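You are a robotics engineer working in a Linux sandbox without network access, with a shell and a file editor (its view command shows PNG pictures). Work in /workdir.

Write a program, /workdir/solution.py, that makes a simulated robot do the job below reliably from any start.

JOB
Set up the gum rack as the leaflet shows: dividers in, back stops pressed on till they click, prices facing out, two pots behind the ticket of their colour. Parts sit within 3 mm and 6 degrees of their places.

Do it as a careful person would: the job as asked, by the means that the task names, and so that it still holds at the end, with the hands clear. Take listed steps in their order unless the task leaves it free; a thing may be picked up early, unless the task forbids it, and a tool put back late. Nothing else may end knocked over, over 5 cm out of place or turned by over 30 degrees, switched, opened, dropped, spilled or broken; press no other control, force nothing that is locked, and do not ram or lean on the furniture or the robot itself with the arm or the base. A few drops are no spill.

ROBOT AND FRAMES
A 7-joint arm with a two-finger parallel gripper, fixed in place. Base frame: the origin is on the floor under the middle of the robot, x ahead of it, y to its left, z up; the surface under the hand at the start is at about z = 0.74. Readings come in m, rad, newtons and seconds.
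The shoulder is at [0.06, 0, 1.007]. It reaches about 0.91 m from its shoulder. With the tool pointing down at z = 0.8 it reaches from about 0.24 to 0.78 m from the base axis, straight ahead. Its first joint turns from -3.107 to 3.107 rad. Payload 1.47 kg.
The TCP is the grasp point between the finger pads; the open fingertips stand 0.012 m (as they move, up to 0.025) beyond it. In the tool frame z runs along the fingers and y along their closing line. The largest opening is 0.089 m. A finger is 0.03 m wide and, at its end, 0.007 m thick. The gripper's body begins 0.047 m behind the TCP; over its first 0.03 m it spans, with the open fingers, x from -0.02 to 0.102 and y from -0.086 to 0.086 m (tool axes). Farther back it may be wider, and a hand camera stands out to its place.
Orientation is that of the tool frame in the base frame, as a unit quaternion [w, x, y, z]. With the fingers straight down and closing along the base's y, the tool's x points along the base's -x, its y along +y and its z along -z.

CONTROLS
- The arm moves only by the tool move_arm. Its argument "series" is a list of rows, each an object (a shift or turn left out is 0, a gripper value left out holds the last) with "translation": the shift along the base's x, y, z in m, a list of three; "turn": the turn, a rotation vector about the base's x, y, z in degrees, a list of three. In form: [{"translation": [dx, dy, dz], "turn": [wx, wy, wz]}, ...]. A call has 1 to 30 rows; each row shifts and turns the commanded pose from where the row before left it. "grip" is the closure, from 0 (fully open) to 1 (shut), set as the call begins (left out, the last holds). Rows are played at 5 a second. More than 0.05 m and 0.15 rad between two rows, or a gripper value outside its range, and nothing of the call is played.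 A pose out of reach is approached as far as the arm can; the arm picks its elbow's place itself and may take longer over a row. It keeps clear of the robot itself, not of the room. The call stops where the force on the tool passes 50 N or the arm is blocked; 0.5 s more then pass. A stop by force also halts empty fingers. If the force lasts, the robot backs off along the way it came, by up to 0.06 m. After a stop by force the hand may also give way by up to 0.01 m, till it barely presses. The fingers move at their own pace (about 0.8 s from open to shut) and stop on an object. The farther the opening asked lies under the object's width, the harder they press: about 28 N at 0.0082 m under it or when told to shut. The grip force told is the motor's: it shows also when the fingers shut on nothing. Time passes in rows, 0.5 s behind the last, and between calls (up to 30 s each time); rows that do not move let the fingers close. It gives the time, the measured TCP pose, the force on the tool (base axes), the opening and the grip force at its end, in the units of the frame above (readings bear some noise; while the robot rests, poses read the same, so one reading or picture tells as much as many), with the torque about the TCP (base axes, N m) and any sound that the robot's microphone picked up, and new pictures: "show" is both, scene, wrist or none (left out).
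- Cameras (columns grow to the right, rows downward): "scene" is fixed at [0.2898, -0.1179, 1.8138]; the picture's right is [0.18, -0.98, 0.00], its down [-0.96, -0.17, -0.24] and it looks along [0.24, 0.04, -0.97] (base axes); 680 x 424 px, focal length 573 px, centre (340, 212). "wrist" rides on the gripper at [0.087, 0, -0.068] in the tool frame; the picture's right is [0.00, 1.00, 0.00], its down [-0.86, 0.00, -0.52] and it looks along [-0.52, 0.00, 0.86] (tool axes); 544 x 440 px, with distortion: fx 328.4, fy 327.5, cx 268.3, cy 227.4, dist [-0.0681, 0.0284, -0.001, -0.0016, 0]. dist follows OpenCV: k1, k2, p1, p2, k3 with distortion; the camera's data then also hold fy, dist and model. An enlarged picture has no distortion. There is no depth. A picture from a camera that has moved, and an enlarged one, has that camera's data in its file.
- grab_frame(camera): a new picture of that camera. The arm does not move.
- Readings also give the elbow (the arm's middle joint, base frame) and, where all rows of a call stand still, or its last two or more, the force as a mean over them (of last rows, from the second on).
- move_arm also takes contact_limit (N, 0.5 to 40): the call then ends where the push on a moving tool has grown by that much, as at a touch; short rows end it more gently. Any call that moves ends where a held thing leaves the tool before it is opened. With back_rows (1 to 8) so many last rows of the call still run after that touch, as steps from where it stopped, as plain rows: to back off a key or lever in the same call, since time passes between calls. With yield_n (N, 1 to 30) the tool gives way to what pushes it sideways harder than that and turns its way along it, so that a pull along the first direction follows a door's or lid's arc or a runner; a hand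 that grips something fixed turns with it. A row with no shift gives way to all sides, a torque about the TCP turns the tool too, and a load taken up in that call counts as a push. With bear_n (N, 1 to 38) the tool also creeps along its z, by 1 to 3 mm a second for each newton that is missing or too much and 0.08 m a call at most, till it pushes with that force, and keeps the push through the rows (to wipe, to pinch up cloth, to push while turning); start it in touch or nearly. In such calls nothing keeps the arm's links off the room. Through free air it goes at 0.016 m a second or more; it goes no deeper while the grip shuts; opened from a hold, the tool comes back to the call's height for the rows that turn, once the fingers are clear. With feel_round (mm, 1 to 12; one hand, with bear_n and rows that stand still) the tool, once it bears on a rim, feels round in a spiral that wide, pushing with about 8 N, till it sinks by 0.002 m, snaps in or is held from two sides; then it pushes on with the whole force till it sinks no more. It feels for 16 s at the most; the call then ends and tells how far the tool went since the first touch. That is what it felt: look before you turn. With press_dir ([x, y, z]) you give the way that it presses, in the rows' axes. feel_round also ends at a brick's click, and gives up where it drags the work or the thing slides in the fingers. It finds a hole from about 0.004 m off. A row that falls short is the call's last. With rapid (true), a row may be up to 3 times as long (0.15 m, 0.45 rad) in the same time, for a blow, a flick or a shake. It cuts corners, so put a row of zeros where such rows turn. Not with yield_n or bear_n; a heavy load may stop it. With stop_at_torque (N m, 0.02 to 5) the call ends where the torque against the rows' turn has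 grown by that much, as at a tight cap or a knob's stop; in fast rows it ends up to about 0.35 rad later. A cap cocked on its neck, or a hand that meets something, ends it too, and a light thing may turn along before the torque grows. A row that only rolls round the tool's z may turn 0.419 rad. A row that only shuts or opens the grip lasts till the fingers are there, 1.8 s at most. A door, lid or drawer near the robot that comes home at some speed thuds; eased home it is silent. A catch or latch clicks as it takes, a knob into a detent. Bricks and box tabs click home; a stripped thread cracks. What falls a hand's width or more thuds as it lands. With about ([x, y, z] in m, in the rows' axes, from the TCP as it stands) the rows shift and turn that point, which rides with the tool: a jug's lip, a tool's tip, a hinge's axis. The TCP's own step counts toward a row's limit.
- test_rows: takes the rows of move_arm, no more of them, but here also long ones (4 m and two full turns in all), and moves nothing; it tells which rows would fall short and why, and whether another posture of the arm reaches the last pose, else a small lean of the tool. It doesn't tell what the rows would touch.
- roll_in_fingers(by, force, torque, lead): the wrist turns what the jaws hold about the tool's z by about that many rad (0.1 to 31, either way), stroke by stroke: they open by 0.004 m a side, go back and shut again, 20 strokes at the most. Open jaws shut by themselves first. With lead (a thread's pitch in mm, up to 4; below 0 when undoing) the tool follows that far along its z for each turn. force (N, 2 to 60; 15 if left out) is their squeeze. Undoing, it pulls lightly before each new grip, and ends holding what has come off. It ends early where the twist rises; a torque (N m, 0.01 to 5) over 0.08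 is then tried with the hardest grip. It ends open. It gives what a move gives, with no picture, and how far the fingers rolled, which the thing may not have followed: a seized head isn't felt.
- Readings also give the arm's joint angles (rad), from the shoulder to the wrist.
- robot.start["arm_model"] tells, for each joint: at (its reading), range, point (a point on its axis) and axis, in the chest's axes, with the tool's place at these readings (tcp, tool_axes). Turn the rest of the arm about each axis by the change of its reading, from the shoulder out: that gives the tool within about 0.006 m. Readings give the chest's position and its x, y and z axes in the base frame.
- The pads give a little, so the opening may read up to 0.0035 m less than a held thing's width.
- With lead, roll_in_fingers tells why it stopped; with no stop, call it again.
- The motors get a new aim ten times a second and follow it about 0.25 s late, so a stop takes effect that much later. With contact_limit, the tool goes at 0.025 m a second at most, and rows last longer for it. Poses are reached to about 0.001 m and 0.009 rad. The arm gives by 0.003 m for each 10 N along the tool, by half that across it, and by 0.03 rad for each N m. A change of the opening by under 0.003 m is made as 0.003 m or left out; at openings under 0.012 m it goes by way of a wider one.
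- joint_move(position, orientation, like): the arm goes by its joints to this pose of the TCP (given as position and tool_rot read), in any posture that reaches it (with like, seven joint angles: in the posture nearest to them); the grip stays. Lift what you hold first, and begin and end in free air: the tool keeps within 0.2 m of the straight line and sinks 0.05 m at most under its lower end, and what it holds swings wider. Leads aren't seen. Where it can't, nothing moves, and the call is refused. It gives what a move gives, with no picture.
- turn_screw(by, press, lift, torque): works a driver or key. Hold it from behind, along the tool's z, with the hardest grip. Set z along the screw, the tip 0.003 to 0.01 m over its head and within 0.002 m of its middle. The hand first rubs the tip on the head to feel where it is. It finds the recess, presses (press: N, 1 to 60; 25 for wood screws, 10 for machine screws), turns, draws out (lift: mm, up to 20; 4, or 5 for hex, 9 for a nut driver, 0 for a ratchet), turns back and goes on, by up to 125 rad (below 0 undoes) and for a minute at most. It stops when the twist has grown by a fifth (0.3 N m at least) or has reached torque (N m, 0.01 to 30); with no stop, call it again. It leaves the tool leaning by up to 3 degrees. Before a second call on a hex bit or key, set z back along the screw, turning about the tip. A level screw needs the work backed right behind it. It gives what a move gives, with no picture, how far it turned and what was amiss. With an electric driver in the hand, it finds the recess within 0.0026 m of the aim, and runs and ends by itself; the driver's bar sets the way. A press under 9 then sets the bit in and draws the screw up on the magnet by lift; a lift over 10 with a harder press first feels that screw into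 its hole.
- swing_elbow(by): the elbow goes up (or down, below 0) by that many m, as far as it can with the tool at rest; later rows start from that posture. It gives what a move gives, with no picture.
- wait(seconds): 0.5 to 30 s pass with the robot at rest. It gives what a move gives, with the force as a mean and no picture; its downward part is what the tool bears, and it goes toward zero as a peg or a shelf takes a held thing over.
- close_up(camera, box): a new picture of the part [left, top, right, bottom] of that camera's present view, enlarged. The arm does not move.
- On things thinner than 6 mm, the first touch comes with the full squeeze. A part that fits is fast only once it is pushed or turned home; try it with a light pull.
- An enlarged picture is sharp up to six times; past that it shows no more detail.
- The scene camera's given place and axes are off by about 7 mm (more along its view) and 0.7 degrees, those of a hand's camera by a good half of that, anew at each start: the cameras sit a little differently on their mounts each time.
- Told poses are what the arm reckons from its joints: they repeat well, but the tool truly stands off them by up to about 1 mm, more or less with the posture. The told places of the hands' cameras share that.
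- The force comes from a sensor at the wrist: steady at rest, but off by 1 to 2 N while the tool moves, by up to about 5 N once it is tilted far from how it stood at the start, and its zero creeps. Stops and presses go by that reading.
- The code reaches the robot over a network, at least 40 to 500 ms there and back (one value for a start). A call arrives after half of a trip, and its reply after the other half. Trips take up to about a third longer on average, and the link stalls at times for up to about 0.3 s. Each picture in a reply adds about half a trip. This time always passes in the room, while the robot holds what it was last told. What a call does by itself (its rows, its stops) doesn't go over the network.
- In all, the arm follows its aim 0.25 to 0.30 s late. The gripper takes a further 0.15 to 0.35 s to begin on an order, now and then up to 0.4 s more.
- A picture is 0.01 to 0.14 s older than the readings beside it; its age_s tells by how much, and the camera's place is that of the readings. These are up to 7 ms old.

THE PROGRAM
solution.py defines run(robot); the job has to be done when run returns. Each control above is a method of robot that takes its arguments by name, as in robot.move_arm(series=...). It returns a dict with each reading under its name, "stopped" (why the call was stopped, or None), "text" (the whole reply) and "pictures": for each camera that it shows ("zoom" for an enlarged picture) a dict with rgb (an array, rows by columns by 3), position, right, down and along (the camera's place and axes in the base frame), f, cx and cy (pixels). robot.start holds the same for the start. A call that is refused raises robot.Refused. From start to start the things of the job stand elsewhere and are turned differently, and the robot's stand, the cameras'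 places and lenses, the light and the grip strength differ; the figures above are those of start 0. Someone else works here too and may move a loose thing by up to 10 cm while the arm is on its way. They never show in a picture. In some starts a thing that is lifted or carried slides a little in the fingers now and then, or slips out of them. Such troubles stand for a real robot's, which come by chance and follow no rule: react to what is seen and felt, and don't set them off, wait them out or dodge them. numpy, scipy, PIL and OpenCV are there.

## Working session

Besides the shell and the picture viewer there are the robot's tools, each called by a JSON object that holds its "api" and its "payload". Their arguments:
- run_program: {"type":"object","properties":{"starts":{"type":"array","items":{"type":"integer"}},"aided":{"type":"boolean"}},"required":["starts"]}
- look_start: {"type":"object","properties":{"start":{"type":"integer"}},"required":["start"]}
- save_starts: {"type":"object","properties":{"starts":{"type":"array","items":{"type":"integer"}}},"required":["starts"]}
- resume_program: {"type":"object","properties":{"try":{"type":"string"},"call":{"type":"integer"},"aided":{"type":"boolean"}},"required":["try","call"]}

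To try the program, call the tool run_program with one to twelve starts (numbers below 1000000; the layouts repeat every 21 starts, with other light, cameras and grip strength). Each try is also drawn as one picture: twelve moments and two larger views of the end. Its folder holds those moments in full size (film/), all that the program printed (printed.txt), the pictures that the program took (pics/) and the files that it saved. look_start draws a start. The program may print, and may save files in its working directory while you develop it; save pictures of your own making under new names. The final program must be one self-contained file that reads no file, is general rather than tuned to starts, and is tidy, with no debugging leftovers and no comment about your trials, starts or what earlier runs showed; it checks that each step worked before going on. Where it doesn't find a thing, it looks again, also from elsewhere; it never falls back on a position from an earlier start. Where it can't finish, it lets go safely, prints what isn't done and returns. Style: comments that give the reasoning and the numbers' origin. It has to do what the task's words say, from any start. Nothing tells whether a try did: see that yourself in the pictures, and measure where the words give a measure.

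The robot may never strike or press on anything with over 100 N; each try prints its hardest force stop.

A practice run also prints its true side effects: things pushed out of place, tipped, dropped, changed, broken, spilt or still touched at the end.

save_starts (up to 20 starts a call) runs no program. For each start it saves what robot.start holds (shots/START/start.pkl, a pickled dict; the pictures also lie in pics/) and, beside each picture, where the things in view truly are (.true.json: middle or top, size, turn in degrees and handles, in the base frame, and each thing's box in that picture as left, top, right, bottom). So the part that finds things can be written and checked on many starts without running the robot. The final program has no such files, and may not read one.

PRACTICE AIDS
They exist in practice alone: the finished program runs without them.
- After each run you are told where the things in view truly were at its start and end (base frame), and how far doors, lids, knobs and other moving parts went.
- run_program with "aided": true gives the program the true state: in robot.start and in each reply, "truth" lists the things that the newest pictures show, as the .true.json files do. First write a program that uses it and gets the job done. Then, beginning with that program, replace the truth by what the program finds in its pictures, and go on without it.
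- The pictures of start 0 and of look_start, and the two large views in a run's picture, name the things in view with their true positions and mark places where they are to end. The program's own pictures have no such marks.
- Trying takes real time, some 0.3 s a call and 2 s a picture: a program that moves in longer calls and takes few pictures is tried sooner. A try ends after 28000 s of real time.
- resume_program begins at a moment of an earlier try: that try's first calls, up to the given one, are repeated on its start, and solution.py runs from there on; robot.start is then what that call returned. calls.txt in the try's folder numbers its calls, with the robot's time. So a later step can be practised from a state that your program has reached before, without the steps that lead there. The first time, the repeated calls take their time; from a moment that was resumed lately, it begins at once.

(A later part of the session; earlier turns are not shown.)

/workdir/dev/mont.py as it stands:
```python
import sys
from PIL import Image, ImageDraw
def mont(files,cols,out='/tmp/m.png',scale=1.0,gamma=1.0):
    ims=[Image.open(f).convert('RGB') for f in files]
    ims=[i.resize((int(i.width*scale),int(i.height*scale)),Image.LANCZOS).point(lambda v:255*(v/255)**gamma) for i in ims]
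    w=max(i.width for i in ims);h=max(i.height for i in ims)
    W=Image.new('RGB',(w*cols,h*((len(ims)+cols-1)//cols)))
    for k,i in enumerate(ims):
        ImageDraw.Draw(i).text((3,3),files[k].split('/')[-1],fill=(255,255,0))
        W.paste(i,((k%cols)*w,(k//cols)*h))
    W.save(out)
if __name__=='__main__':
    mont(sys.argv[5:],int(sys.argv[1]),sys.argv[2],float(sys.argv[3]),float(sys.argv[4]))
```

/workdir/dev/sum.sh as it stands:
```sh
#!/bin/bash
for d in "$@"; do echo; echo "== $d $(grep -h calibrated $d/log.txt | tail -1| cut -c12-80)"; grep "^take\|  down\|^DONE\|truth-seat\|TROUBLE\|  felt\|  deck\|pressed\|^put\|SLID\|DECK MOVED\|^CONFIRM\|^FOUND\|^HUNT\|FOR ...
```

{"api": "run_program", "payload": {"starts": [63,64,66,67], "aided": true}}

```text
start 63: the program ran to its end; ended at 1722 s after 842 calls; force stops 0; side effects: none; picture: runs/016_start63/film.png
truly, at the start (base frame, m): lane deck middle [0.49, -0.055, 0.752], turned -19.0 degrees; lane divider middle [0.587, 0.215, 0.772], turned -92.0 degrees; lane divider middle [0.586, 0.181, 0.772], turned -92.0 degrees; lane divider middle [0.585, 0.147, 0.772], turned -92.0 degrees; lane divider middle [0.584, 0.113, 0.772], turned -92.0 degrees; mint price ticket middle [0.606, 0.306, 0.774], turned -89.0 degrees; mint gum pot middle [0.728, -0.412, 0.78], turned -10.0 degrees; mint gum pot middle [0.51, -0.244, 0.78], turned -36.0 degrees; peach price ticket middle [0.654, 0.307, 0.774], turned -89.0 degrees; peach gum pot middle [0.626, -0.261, 0.78], turned 33.0 degrees; peach gum pot middle [0.439, -0.328, 0.78], turned -16.0 degrees; blueberry price ticket middle [0.558, 0.305, 0.774], turned -89.0 degrees; blueberry gum pot middle [0.555, -0.418, 0.78],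 turned 72.0 degrees; blueberry gum pot middle [0.521, -0.328, 0.78], turned 21.0 degrees; back stop middle [0.393, 0.305, 0.771], turned -84.0 degrees; back stop middle [0.758, 0.281, 0.771], turned -111.0 degrees
truly, at the end (base frame, m): lane deck middle [0.49, -0.055, 0.752], turned -19.0 degrees; lane divider middle [0.587, 0.215, 0.772], turned -92.0 degrees; lane divider middle [0.586, 0.181, 0.772], turned -92.0 degrees; lane divider middle [0.63, 0.087, 0.756], turned 88.0 degrees; lane divider middle [0.403, -0.023, 0.773], turned -19.0 degrees; mint price ticket middle [0.606, 0.306, 0.774], turned -89.0 degrees; mint gum pot middle [0.728, -0.412, 0.78], turned -10.0 degrees; mint gum pot middle [0.51, -0.244, 0.78], turned -36.0 degrees; peach price ticket middle [0.654, 0.307, 0.774], turned -89.0 degrees; peach gum pot middle [0.626, -0.261, 0.78], turned 33.0 degrees; peach gum pot middle [0.439, -0.328, 0.78], turned -16.0 degrees; blueberry price ticket middle [0.558, 0.305, 0.774], turned -89.0 degrees; blueberry gum pot middle [0.555, -0.418, 0.78], turned 72.0 degrees; blueberry gum pot middle [0.521, -0.328, 0.78], turned 21.0 degrees; back stop middle [0.393, 0.305, 0.771], turned -84.0 degrees; back stop middle [0.758, 0.281, 0.771], turned -111.0 degrees
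slip divider [0.44  0.005 0.844] thud
slip divider [0.541 0.078 0.845] 
Not done: divider, divider, divider (the hand met something on its way down).

start 64: the program ran to its end; ended at 1576 s after 650 calls; force stops 0; side effects: none; picture: runs/016_start64/film.png
truly, at the start (base frame, m): lane deck middle [0.462, -0.078, 0.752], turned -18.0 degrees; lane divider middle [0.553, 0.2, 0.772], turned -77.0 degrees; lane divider middle [0.561, 0.167, 0.772], turned -77.0 degrees; lane divider middle [0.568, 0.134, 0.772], turned -77.0 degrees; lane divider middle [0.576, 0.101, 0.772], turned -77.0 degrees; mint price ticket middle [0.567, 0.296, 0.774], turned -86.0 degrees; mint gum pot middle [0.719, -0.38, 0.78], turned 14.0 degrees; mint gum pot middle [0.64, -0.215, 0.78], turned -16.0 degrees; peach price ticket middle [0.615, 0.3, 0.774], turned -86.0 degrees; peach gum pot middle [0.621, -0.296, 0.78], turned 25.0 degrees; peach gum pot middle [0.579, -0.462, 0.78], turned 1.0 degrees; blueberry price ticket middle [0.519, 0.293, 0.774], turned -86.0 degrees; blueberry gum pot middle [0.605, -0.38, 0.78], turned 50.0 degrees; blueberry gum pot middle [0.434, -0.326, 0.78], turned 4.0 degrees; back stop middle [0.38, 0.246, 0.771], turned -77.0 degrees; back stop middle [0.762, 0.392, 0.771], turned -78.0 degrees
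truly, at the end (base frame, m): lane deck middle [0.462, -0.079, 0.752], turned -18.0 degrees; lane divider middle [0.554, 0.2, 0.772], turned -77.0 degrees; lane divider middle [0.561, 0.167, 0.772], turned -77.0 degrees; lane divider middle [0.429, 0.061, 0.742], turned -108.0 degrees; lane divider middle [0.576, 0.101, 0.772], turned -77.0 degrees; mint gum pot middle [0.719, -0.38, 0.78], turned 14.0 degrees; mint gum pot middle [0.64, -0.215, 0.78], turned -16.0 degrees; peach price ticket middle [0.615, 0.3, 0.774], turned -86.0 degrees; peach gum pot middle [0.621, -0.296, 0.78], turned 25.0 degrees; peach gum pot middle [0.579, -0.462, 0.78], turned 1.0 degrees; blueberry gum pot middle [0.605, -0.38, 0.78], turned 50.0 degrees; blueberry gum pot middle [0.434, -0.326, 0.78], turned 4.0 degrees; back stop middle [0.762, 0.392, 0.771], turned -78.0 degrees; back stop middle [0.475, 0.394, 0.771], turned -111.0 degrees; divider holder middle [0.565, 0.151, 0.751], turned -77.0 degrees; ticket holder middle [0.567, 0.296, 0.751], turned -86.0 degrees
slip divider [ 0.407 -0.016  0.844] 
Not done: divider, divider, divider, divider (the hand met something on its way down).

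start 66: the program ran to its end; ended at 1072 s after 488 calls; force stops 0; side effects: none; picture: runs/016_start66/film.png
truly, at the start (base frame, m): lane deck middle [0.536, 0.022, 0.752], turned 171.0 degrees; lane divider middle [0.611, 0.273, 0.772], turned -87.0 degrees; lane divider middle [0.613, 0.239, 0.772], turned -87.0 degrees; lane divider middle [0.615, 0.205, 0.772], turned -87.0 degrees; lane divider middle [0.616, 0.171, 0.772], turned -87.0 degrees; mint price ticket middle [0.637, 0.374, 0.774], turned -94.0 degrees; mint gum pot middle [0.641, -0.403, 0.78], turned -22.0 degrees; mint gum pot middle [0.482, -0.14, 0.78], turned -34.0 degrees; peach price ticket middle [0.685, 0.371, 0.774], turned -94.0 degrees; peach gum pot middle [0.682, -0.184, 0.78], turned 2.0 degrees; peach gum pot middle [0.411, -0.269, 0.78], turned -33.0 degrees; blueberry price ticket middle [0.589, 0.377, 0.774], turned -94.0 degrees; blueberry gum pot middle [0.674, -0.305, 0.78], turned 53.0 degrees; blueberry gum pot middle [0.576, -0.224, 0.78], turned 32.0 degrees; back stop middle [0.496, 0.528, 0.771], turned -98.0 degrees; back stop middle [0.705, 0.492, 0.771], turned -103.0 degrees
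truly, at the end (base frame, m): lane deck middle [0.534, 0.021, 0.752], turned 172.0 degrees; lane divider middle [0.588, 0.093, 0.798], turned -32.0 degrees; lane divider middle [0.477, 0.153, 0.742], turned -104.0 degrees; lane divider middle [0.646, 0.056, 0.794], turned -32.0 degrees; lane divider middle [0.735, 0.122, 0.742], turned 88.0 degrees; mint price ticket middle [0.637, 0.374, 0.774], turned -94.0 degrees; mint gum pot middle [0.641, -0.403, 0.78], turned -22.0 degrees; mint gum pot middle [0.482, -0.14, 0.78], turned -34.0 degrees; peach price ticket middle [0.685, 0.371, 0.774], turned -94.0 degrees; peach gum pot middle [0.682, -0.184, 0.78], turned 2.0 degrees; peach gum pot middle [0.411, -0.269, 0.78], turned -33.0 degrees; blueberry price ticket middle [0.589, 0.377, 0.774], turned -94.0 degrees; blueberry gum pot middle [0.674, -0.305, 0.78], turned 53.0 degrees; blueberry gum pot middle [0.576, -0.224, 0.78], turned 32.0 degrees; back stop middle [0.496, 0.528, 0.771], turned -98.0 degrees; back stop middle [0.705, 0.492, 0.771], turned -103.0 degrees
slip divider [0.627 0.007 0.844] thud
slip divider [0.213 0.486 1.056] thudthud
slip divider [0.398 0.272 0.847] thudthud
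Not done: divider, divider, divider, divider (the hand met something on its way down).

start 67: the program ran to its end; ended at 1258 s after 567 calls; force stops 0; side effects: none; picture: runs/016_start67/film.png
truly, at the start (base frame, m): lane deck middle [0.528, -0.065, 0.752], turned 98.0 degrees; lane divider middle [0.583, 0.202, 0.772], turned -86.0 degrees; lane divider middle [0.585, 0.169, 0.772], turned -86.0 degrees; lane divider middle [0.588, 0.135, 0.772], turned -86.0 degrees; lane divider middle [0.591, 0.101, 0.772], turned -86.0 degrees; mint price ticket middle [0.529, 0.291, 0.774], turned -101.0 degrees; mint gum pot middle [0.527, -0.533, 0.78], turned -81.0 degrees; mint gum pot middle [0.472, -0.242, 0.78], turned -2.0 degrees; peach price ticket middle [0.577, 0.281, 0.774], turned -101.0 degrees; peach gum pot middle [0.694, -0.234, 0.78], turned -4.0 degrees; peach gum pot middle [0.554, -0.457, 0.78], turned 5.0 degrees; blueberry price ticket middle [0.482, 0.3, 0.774], turned -101.0 degrees; blueberry gum pot middle [0.613, -0.38, 0.78], turned 75.0 degrees; blueberry gum pot middle [0.529, -0.348, 0.78], turned 20.0 degrees; back stop middle [0.388, 0.36, 0.771], turned -110.0 degrees; back stop middle [0.65, 0.406, 0.771], turned -76.0 degrees
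truly, at the end (base frame, m): lane deck middle [0.528, -0.065, 0.752], turned 98.0 degrees; lane divider middle [0.581, 0.207, 0.772], turned -90.0 degrees; lane divider middle [0.581, 0.173, 0.772], turned -90.0 degrees; lane divider middle [0.581, 0.139, 0.772], turned -90.0 degrees; lane divider middle [0.674, -0.028, 0.742], turned -172.0 degrees; mint price ticket middle [0.529, 0.291, 0.774], turned -101.0 degrees; mint gum pot middle [0.527, -0.533, 0.78], turned -81.0 degrees; mint gum pot middle [0.472, -0.242, 0.78], turned -2.0 degrees; peach price ticket middle [0.577, 0.281, 0.774], turned -101.0 degrees; peach gum pot middle [0.694, -0.234, 0.78], turned -4.0 degrees; peach gum pot middle [0.554, -0.457, 0.78], turned 5.0 degrees; blueberry price ticket middle [0.482, 0.3, 0.774], turned -101.0 degrees; blueberry gum pot middle [0.613, -0.38, 0.78], turned 75.0 degrees; blueberry gum pot middle [0.529, -0.348, 0.78], turned 20.0 degrees; back stop middle [0.388, 0.36, 0.771], turned -110.0 degrees; back stop middle [0.65, 0.406, 0.771], turned -76.0 degrees
slip divider [ 0.54  -0.15   0.845] thud
Not done: divider, divider, divider, divider (the hand met something on its way down).
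```

```bash
cd /workdir && sed -i 's|/TROUBLE/{printf " %s",$0}|/TROUBLE/{sub(/TROUBLE (the )?/,"!"); printf " %s",substr($0,1,28)}|' dev/sum.sh && bash dev/sum.sh runs/016_start* | grep "^ |" | sed 's/H FOUND/HF/g' | cut -c1-700; grep -n -A14 "^take" runs/016_start64/log.txt | sed -n 16,50p | cut -c1-190
```

```text
 |d: FORCED SLIP HF |d: REST-divider/26 HF HF HF |d14: -1.1 |d: FORCED SLIP HF HF |d: !hand met something on its w HF |d: REST-divider/25 HF HF HF HF HF H H H HF |d: !hand met something on its w H HF |d: !hand met something on its w HF HF |d: REST-divider/25 HF HF HF H H H HF H HF |d: REST-divider/25 HF HF
 |d: FORCED SLIP HF |d6: REST-deck/26 HF |d: REST-deck/25 HF |d: !hand met something on its w HF |d: REST-deck/25 HF |d: REST-deck/25 HF |d: REST-deck/25 HF |d: REST-deck/25 HF |d: REST-deck/25 HF |d: !hand met something on its w HF |d: REST-deck/25 HF |d: REST-deck/25 HF |d: REST-deck/25 HF |d: REST-deck/24 HF |d: !hand met something on its w HF |d: !hand met something on its w HF |d: !hand met something on its w HF HF |d: !hand met something on its w HF |d: REST-deck/25
 |d: FORCED SLIP C0.19F C0.17F HF |d: REST-divider/24 HF HF HF HF HF |d13: SLID[-1.91,-5.90,-14.25/0.86 !divider does not go in REST-None/10 !table is not bare there REST-None/10 !table is not bare there REST-None/10 !table is not bare there REST-None/10 !table is not bare there REST-None/10 !table is not bare there REST-None/10 !table is not bare there REST-None/10 !table is not bare there SLIP HF |d: REST-deck/25 SLIP HF |d: REST-deck/25 HF |d: !hand met something on its w HF |d: REST-deck/24 HF |d: REST-deck/25
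 |d: FORCED SLIP C0.14T C0.13T HF |d: REST-divider/25 HF !hand met something on its w HF !hand met something on its w HF HF HF HF HF HF HF HF |d: !hand met something on its w HF |d: REST-deck/24 HF HF |d: REST-deck/24 HF HF |d: REST-deck/24 HF HF |d: REST-deck/24 HF
--
376:take divider <395.5 -1.0 754.9|6.2 113.8 -124.8> grip <10.1 -23.3 21.9|10.7 122.0 122.0> 43.70 0.00 lean 5.70
377-      t 142.00 [491.40 -80.00 962.70] w 53.60 F [-0.20 -0.20 0.60] j [-0.33 -0.09 0.14 2.16 0.01 1.08 0.00]  
378-      t 143.80 [382.40 -23.80 869.50] w 53.60 F [0.40 -0.20 0.50] j [-0.23 -0.36 0.16 2.71 0.08 0.79 -0.21]  
379-      t 146.90 [382.80 -24.20 823.30] w 53.60 F [0.20 -0.10 0.20] j [-0.23 -0.23 0.17 2.76 0.07 0.61 -0.21]  
380-   fit 159 [-0.16 0.34 -0.06 0.37 0.07 0.32] agree 0.97 [152]
381-  hover <395.3 -1.3 755.0|6.3 113.8 -124.7> [0.15 -0.07 0.35 -0.30 0.38 0.04] 0.97
382-    truth-est [-0.21 -0.85 -0.08] -16.00 -174.60 86
383-      t 148.70 [382.80 -24.30 823.40] w 53.60 F [0.30 0.10 0.10] j [-0.23 -0.23 0.17 2.76 0.07 0.61 -0.21]  
384-      t 151.70 [381.90 -24.30 778.00] w 53.60 F [0.00 -0.10 0.30] j [-0.24 -0.07 0.17 2.78 0.05 0.42 -0.20]  
385-      t 153.00 [383.40 -23.80 778.20] w 53.60 F [0.30 -0.10 0.70] j [-0.24 -0.07 0.17 2.78 0.03 0.42 -0.17]  
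386-  at grasp [-0.62 -0.34 -0.04 4.33 1.67 1.08] [-0.24 -0.07 0.17 2.78 0.03 0.42 -0.17]
387-      t 155.00 [383.40 -23.80 778.20] w 44.10 F [0.00 -0.40 0.80] j [-0.24 -0.07 0.17 2.78 0.03 0.42 -0.17]  
388-  gripped 44.10
389-      t 156.80 [382.80 -23.90 798.70] w 44.10 F [-0.10 -0.10 0.10] j [-0.23 -0.15 0.17 2.77 0.04 0.51 -0.17]  
390-  lifted 44.10 None [-0.10 -0.10 0.10]
--
485:take divider <450.0 76.6 741.7|-19.0 -117.4 117.4> grip <62.0 -21.2 21.9|-0.0 -127.3 -127.3> 43.70 0.00 lean 0.00
486-      t 225.90 [491.30 -81.30 962.60] w 54.00 F [-0.10 -0.20 0.40] j [-0.17 -0.09 -0.02 2.16 0.01 1.08 -0.00]  
487-      t 228.20 [384.30 74.70 869.40] w 54.00 F [0.00 0.00 0.50] j [0.00 -0.33 0.23 2.67 0.10 0.79 0.46]  
488-      t 231.90 [384.30 75.60 808.50] w 54.00 F [0.00 -0.20 0.40] j [-0.01 -0.15 0.25 2.73 0.07 0.56 0.50]  
489-   fit 198 [0.01 -0.29 0.63 -0.04 -0.73 0.32] agree 0.98 [105]
490-  hover <450.2 76.8 741.0|-18.9 -117.3 117.3> [-0.02 0.68 -0.27 0.04 0.32 -0.73] 0.98
491-    truth-est [0.23 -0.98 -0.00] -108.00 161.60 90
492-      t 233.60 [384.60 75.60 807.60] w 54.00 F [0.10 0.10 0.20] j [-0.01 -0.14 0.25 2.73 0.07 0.56 0.50]  
493-      t 236.60 [385.40 75.80 762.40] w 54.00 F [0.40 -0.30 1.20] j [-0.02 0.02 0.25 2.74 -0.02 0.38 0.56]  
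494-      t 237.80 [383.90 75.40 762.40] w 54.00 F [0.30 0.00 0.80] j [-0.02 0.02 0.25 2.74 -0.01 0.38 0.56]  
495-  at grasp [0.53 0.18 -0.15 -0.09 -1.29 -3.45] [-0.02 0.02 0.25 2.74 -0.01 0.38 0.56]
496-      t 240.00 [385.00 75.40 764.20] w 44.10 F [0.20 0.20 5.20] j [-0.02 0.02 0.25 2.74 -0.01 0.38 0.56]  
497-  gripped 44.10
498-      t 241.80 [383.60 74.80 782.30] w 44.10 F [-0.20 0.20 0.00] j [-0.02 -0.06 0.25 2.74 0.03 0.45 0.53]  
499-  lifted 44.10 None [-0.20 0.20 0.00]
--
591:take divider <448.9 76.7 741.7|-18.8 -117.5 117.5> grip <62.0 -21.2 21.9|-0.0 -127.3 -127.3> 43.70 0.00 lean 0.00
592-      t 309.60 [490.80 -81.60 963.10] w 54.00 F [0.00 0.00 0.20] j [-0.15 -0.10 -0.04 2.16 -0.00 1.08 0.02]  
```

```bash
cd /workdir && python3 dev/mont.py 3 /tmp/m.jpg 0.75 0.8 runs/016_start64/shot001.jpg runs/016_start64/shot002.jpg runs/016_start63/shot001.jpg runs/016_start63/shot002.jpg runs/016_start63/shot003.jpg runs/016_start67/shot001.jpg; for s in 63 67; do grep -n "^PUSH\|^DRAG\|^FOUND\|^put\|SHOT\|TROUBLE" runs/016_start$s/log.txt | head -22 | cut -c1-150; echo; done
```

```text
340:TROUBLE SLIP divider <439.6 4.9 844.4|0.3 -0.2 -1.8> thud
386:FOUND divider <424.1 28.4 755.1|21.6 122.7 -129.0>
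428:put divider stand <585.5 68.8 752.1|1.4 95.9 150.6> lean 26.81
433:  SHOT rest 1 [('lane divider', [0.586, 0.088, 0.762], 87.0, 65)]
478:FOUND divider <586.0 66.7 739.1|1.1 77.0 161.1>
481:PUSH divider <585.3 41.7 763.2|125.4 -129.1 -0.0> [0.91 31.59 0.00]
487:  SHOT push 2 [('lane divider', [0.586, 0.084, 0.754], 88.0, 52)]
533:FOUND divider <585.9 66.4 739.1|1.0 77.9 160.6>
536:PUSH divider <585.2 41.4 763.1|129.0 125.5 0.0> [0.86 31.92 0.00]
542:  SHOT push 3 [('lane divider', [0.587, 0.094, 0.762], 88.0, 14)]
587:FOUND divider <586.9 89.1 739.4|0.1 21.4 177.0>
605:put deck <403.2 -22.4 750.8|-0.1 -0.1 71.0> lean 0.17
688:TROUBLE SLIP divider <541.2 78.0 844.9|-0.3 -0.5 -1.6> 
731:FOUND divider <558.5 96.9 741.8|90.0 -1.0 -1.0>
747:DRAG divider <558.0 74.9 767.1|179.5 13.4 0.0> [78.25 -16.63 0.00]
753:  SHOT drag 4 [('lane divider', [0.635, 0.057, 0.742], -94.0, 90)]
799:FOUND divider <634.5 35.3 741.8|1.7 126.5 126.5>
844:TROUBLE the hand met something on its way down
886:FOUND divider <635.5 79.2 741.8|-1.8 -126.5 126.5>
933:put divider stand <585.8 69.2 752.1|1.3 96.0 150.7> lean 25.01
939:  SHOT rest 5 [('lane divider', [0.585, 0.089, 0.763], 88.0, 65)]
983:FOUND divider <584.0 61.4 739.7|0.9 85.9 156.7>

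322:TROUBLE SLIP divider <539.9 -149.7 845.3|0.0 -0.5 -175.8> thud
377:FOUND divider <548.2 -118.4 764.6|1.8 126.4 -125.3>
426:put divider stand <638.1 60.6 753.5|3.6 -94.8 -148.8> lean 25.00
431:  SHOT rest 1 [('lane divider', [0.637, 0.078, 0.761], 95.0, 65)]
478:FOUND divider <636.7 56.0 740.8|3.1 -79.0 -157.4>
481:PUSH divider <638.6 31.1 764.8|132.0 -122.3 -0.0> [-2.60 33.94 0.00]
486:TROUBLE the hand met something on its way down
527:FOUND divider <636.5 56.2 741.0|3.1 -79.0 -157.4>
530:PUSH divider <638.5 31.3 765.0|122.2 132.1 0.0> [-2.62 33.73 0.00]
535:TROUBLE the hand met something on its way down
576:FOUND divider <636.8 56.1 740.8|3.2 -79.2 -157.3>
584:DRAG divider <635.4 73.7 786.0|179.6 11.5 0.0> [-119.65 -9.20 0.00]
590:  SHOT drag 2 []
635:FOUND divider <606.6 54.4 740.8|3.0 -79.4 -157.5>
641:DRAG divider <605.3 72.0 785.9|179.6 11.8 0.0> [-119.69 -8.60 0.00]
647:  SHOT drag 3 []
689:FOUND divider <566.9 53.5 740.9|2.6 -78.1 -158.6>
697:DRAG divider <565.7 70.9 786.6|179.6 12.5 0.0> [-119.75 -7.67 0.00]
703:  SHOT drag 4 []
745:FOUND divider <516.9 49.4 740.7|0.6 -81.5 -159.6>
752:DRAG divider <516.6 67.2 786.4|179.5 13.1 0.0> [-120.00 0.00 0.00]
758:  SHOT drag 5 []
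```

View /tmp/m.jpg

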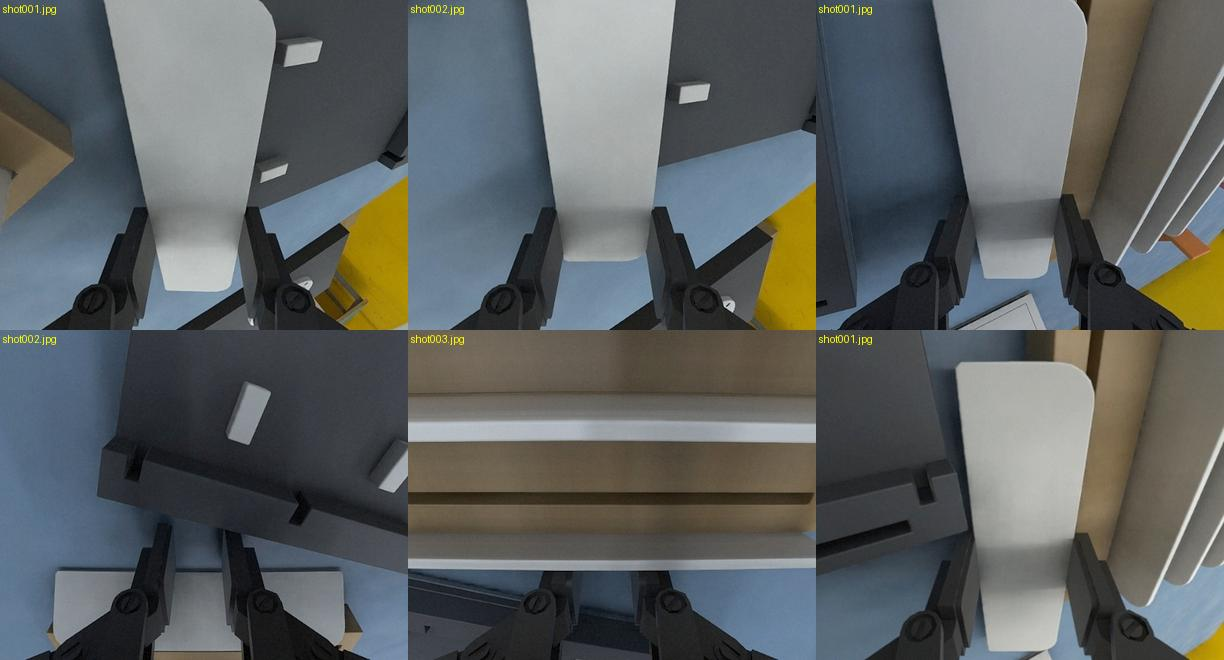

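```bash
cd /workdir && grep -h -B4 "TROUBLE the hand met" runs/016_start67/log.txt | head -10 | cut -c1-250; echo; grep -h -B6 "TROUBLE the hand met" runs/016_start64/log.txt | head -23 | cut -c1-250; echo; sed -n 481,490p runs/016_start63/log.txt | cut -c1-250
```

```text
      t 207.70 [626.50 59.80 940.50] w 25.20 F [0.10 0.50 0.10] j [0.26 0.36 -0.18 1.66 0.07 1.13 2.02]  
      t 209.40 [639.10 31.30 870.00] w 25.20 F [0.00 0.10 0.40] j [0.12 0.46 -0.08 1.71 0.04 0.97 1.52]  
      t 214.00 [639.20 31.30 783.10] w 25.20 F [0.10 0.00 0.60] j [0.12 0.60 -0.07 1.76 0.06 0.78 1.51] stopped in row 20: the force on the tool changed by as much as was asked; the commanded pose now lies on the row's line, as far along as the tool 
      t 215.10 [639.20 31.20 803.30] w 25.20 F [0.10 0.00 0.10] j [0.12 0.56 -0.08 1.76 0.06 0.82 1.51]  
TROUBLE the hand met something on its way down
--
      t 240.10 [626.20 57.80 939.90] w 25.20 F [-0.10 0.00 0.20] j [0.25 0.36 -0.17 1.66 0.07 1.13 2.02]  
      t 246.20 [640.10 32.10 869.80] w 25.20 F [0.00 0.20 0.50] j [-0.27 0.49 0.38 1.71 -0.21 0.98 -1.46]  
      t 250.80 [637.90 31.60 783.30] w 25.20 F [-0.50 0.00 0.60] j [-0.24 0.63 0.34 1.76 -0.27 0.81 -1.42] stopped in row 20: the force on the tool changed by as much as was asked; the commanded pose now lies on the row's line, as far along as the to
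      t 251.90 [637.80 31.70 802.90] w 25.20 F [0.10 0.10 0.30] j [-0.25 0.59 0.35 1.76 -0.26 0.84 -1.42]  

   fit 236 [0.07 -0.48 0.53 -0.05 -0.68 1.20] agree 1.00 [106]
  hover <449.1 77.1 741.1|-18.8 -117.4 117.4> [-0.10 0.58 -0.40 0.05 1.20 -0.68] 1.00
    truth-est [0.12 -0.88 0.26] -108.00 161.80 90
      t 317.30 [383.20 75.80 807.30] w 54.00 F [0.30 -0.10 0.20] j [0.01 -0.15 0.23 2.73 0.06 0.56 0.51]  
      t 320.30 [383.10 75.90 762.50] w 54.00 F [0.00 0.10 0.90] j [0.00 0.02 0.23 2.74 -0.02 0.38 0.56] stopped in row 10: the force on the tool changed by as much as was asked; the commanded pose now lies on the row's line, as far along as the tool 
      t 321.60 [382.70 76.20 783.00] w 54.00 F [0.40 -0.30 0.50] j [0.01 -0.06 0.23 2.74 0.02 0.46 0.53]  
TROUBLE the hand met something on its way down
--
   fit 454 [0.10 -0.02 0.60 -0.01 -0.71 -0.80] agree 0.99 [105]
  hover <448.0 77.6 741.1|-19.5 -117.0 117.0> [-0.08 0.64 -0.07 0.01 -0.80 -0.71] 0.99
    truth-est [-0.11 -0.94 -0.27] -109.00 161.00 90
      t 795.50 [381.60 77.10 807.00] w 54.00 F [0.40 -0.60 0.30] j [-0.02 -0.15 0.26 2.73 0.07 0.56 0.52]  
      t 798.50 [382.90 77.70 762.40] w 54.00 F [0.00 -0.20 0.70] j [-0.03 0.02 0.27 2.75 -0.02 0.38 0.58] stopped in row 10: the force on the tool changed by as much as was asked; the commanded pose now lies on the row's line, as far along as the too
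      t 799.70 [382.90 78.00 782.70] w 54.00 F [-0.10 -0.80 0.30] j [-0.03 -0.06 0.27 2.74 0.03 0.46 0.55]  
TROUBLE the hand met something on its way down
--
   fit 636 [-0.15 -0.45 0.22 0.10 -0.02 1.53] agree 0.99 [77]
  hover <447.8 75.1 741.5|-19.0 -117.3 117.3> [0.12 0.22 -0.35 -0.10 1.53 -0.02] 0.99
    truth-est [-0.21 -0.52 0.18] -103.00 161.60 90
      t 1189.20 [382.10 73.60 807.50] w 54.00 F [0.10 -0.50 0.40] j [-0.03 -0.15 0.27 2.74 0.07 0.56 0.50]  
      t 1192.30 [382.30 73.70 762.40] w 54.00 F [0.10 -0.60 0.60] j [-0.04 0.01 0.27 2.75 -0.01 0.38 0.55] stopped in row 10: the force on the tool changed by as much as was asked; the commanded pose now lies on the row's line, as far along as the to
      t 1193.50 [381.60 73.80 782.30] w 54.00 F [-0.10 -0.30 0.20] j [-0.04 -0.07 0.27 2.75 0.04 0.46 0.52]  
TROUBLE the hand met something on its way down

PUSH divider <585.3 41.7 763.2|125.4 -129.1 -0.0> [0.91 31.59 0.00]
      t 179.70 [582.80 67.20 930.30] w 25.40 F [-0.10 0.10 -0.10] j [0.15 0.22 -0.03 1.88 0.01 1.04 2.05]  
      t 181.10 [585.00 41.20 868.80] w 25.40 F [-0.30 0.00 0.10] j [0.09 0.30 -0.01 1.96 0.00 0.89 1.68]  
      t 185.70 [585.10 41.80 775.90] w 25.40 F [-0.40 0.00 0.10] j [0.09 0.47 -0.02 2.01 0.01 0.67 1.67]  
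      t 187.90 [585.30 41.70 764.90] w 25.00 F [-1.40 0.10 4.10] j [0.09 0.49 -0.02 2.01 0.01 0.64 1.67]  
      t 189.40 [585.40 46.30 764.90] w 25.40 F [-0.10 1.70 2.50] j [0.10 0.49 -0.02 2.01 0.01 0.64 1.68] stopped in row 5: the force on the tool changed by as much as was asked; the commanded pose now lies on the row's line, as far along as the tool 
  SHOT push 2 [('lane divider', [0.586, 0.084, 0.754], 88.0, 52)]
      t 191.00 [585.40 41.10 764.90] w 25.40 F [-0.70 2.40 4.50] j [0.09 0.49 -0.02 2.01 0.02 0.64 1.67]  
      t 192.60 [585.10 39.40 773.10] w 25.40 F [0.00 0.10 0.10] j [0.09 0.47 -0.02 2.01 0.02 0.65 1.66]  
      t 194.00 [585.30 39.70 869.30] w 25.40 F [-0.50 0.50 -0.40] j [0.10 0.30 -0.03 1.96 0.01 0.89 1.67]  
```

```bash
cd /workdir && grep -n "^PUSH\|^DRAG\|^FOUND\|^put\|^take\|SHOT\|TROUBLE\|  down\|SLID\|truth-est" runs/016_start66/log.txt | sed -n 5,48p | cut -c1-170
```

```text
291:    truth-est [-0.01 -0.74 0.08] -172.00 178.50 90
320:take divider <626.6 33.1 752.3|-1.6 -126.5 126.5> grip <-0.0 -21.2 21.9|-0.0 -127.3 -127.3> 43.70 0.00 lean 0.00
326:    truth-est [0.02 -0.87 0.21] -172.00 178.40 90
334:put divider stand <677.3 130.1 752.9|-65.0 -1.6 2.5> lean 24.99
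339:  SHOT rest 1 [('lane divider', [0.677, 0.149, 0.763], 93.0, 65)]
386:FOUND divider <677.8 125.5 740.2|2.5 -80.5 -158.3>
387:    truth-est [-0.13 0.84 0.32] 93.00 -177.10 54
389:PUSH divider <679.2 100.5 763.8|123.8 130.7 0.0> [-1.85 34.02 0.00]
396:  SHOT push 2 [('lane divider', [0.677, 0.143, 0.754], 93.0, 54)]
442:FOUND divider <677.7 125.7 739.5|2.2 -80.6 -158.1>
443:    truth-est [-0.15 1.54 0.46] 93.00 -177.10 54
445:PUSH divider <679.0 100.8 763.5|130.5 -124.0 -0.0> [-1.74 33.75 0.00]
451:  SHOT push 3 [('lane divider', [0.677, 0.143, 0.754], 93.0, 54)]
497:FOUND divider <677.7 125.8 739.6|2.2 -80.6 -158.1>
498:    truth-est [-0.21 1.56 0.40] 93.00 -177.10 54
503:DRAG divider <676.8 143.6 790.4|167.4 66.1 0.0> [-119.85 -6.09 0.00]
509:  SHOT drag 4 []
552:FOUND divider <657.7 154.2 762.3|121.4 -0.6 0.5>
553:    truth-est [17.31 1.04 -0.24] 90.00 -0.20 58
558:DRAG divider <657.7 135.4 788.1|144.9 106.8 0.0> [-117.38 24.95 0.00]
564:  SHOT drag 5 []
648:FOUND divider <603.7 246.8 755.3|-13.0 9.4 -5.3>
649:    truth-est [-3.28 5.14 -3.92] -94.00 -6.40 0
651:take divider <603.7 246.8 755.3|14.2 19.7 173.0> grip <2.4 -0.0 53.5|-0.0 -170.0 -0.0> 4.00 0.00 lean 13.37
657:    truth-est [3.08 -5.33 -3.78] -94.00 173.80 0
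666:put deck <627.9 6.5 750.9|0.1 -0.1 -98.5> lean 10.06
676:  SLID [-1.91 0.12 -5.90 0.16 -14.25 -1.34] 0.86
681:    truth-est [-0.48 -0.39 -11.11] -8.00 -98.10 12
697:    truth-est [-0.90 -0.26 -11.20] -8.00 -98.10 12
713:    truth-est [-0.36 -0.32 -11.73] -8.00 -98.10 13
719:    truth-est [-1.49 -0.28 -10.62] -8.00 -98.30 13
735:    truth-est [-0.99 0.29 -11.02] -8.00 -97.90 13
741:    truth-est [-0.81 0.05 -11.72] -8.00 -97.80 13
757:    truth-est [-0.79 -0.15 -11.82] -8.00 -98.30 13
763:    truth-est [-0.40 -0.08 -11.82] -8.00 -98.30 13
779:    truth-est [-0.36 0.17 -10.82] -8.00 -98.30 13
785:    truth-est [-0.94 -0.33 -11.72] -8.00 -98.40 13
788:TROUBLE the divider does not go in
793:put None <452.8 255.4 740.0|0.0 0.0 120.0> lean 10.86
798:    truth-est [-0.77 -0.25 -10.73] -150.00 120.30 13
802:TROUBLE the table is not bare there
806:put None <442.5 403.2 740.0|0.0 0.0 120.0> lean 10.84
811:    truth-est [-0.46 -0.25 -11.12] -150.00 120.00 12
815:TROUBLE the table is not bare there
```

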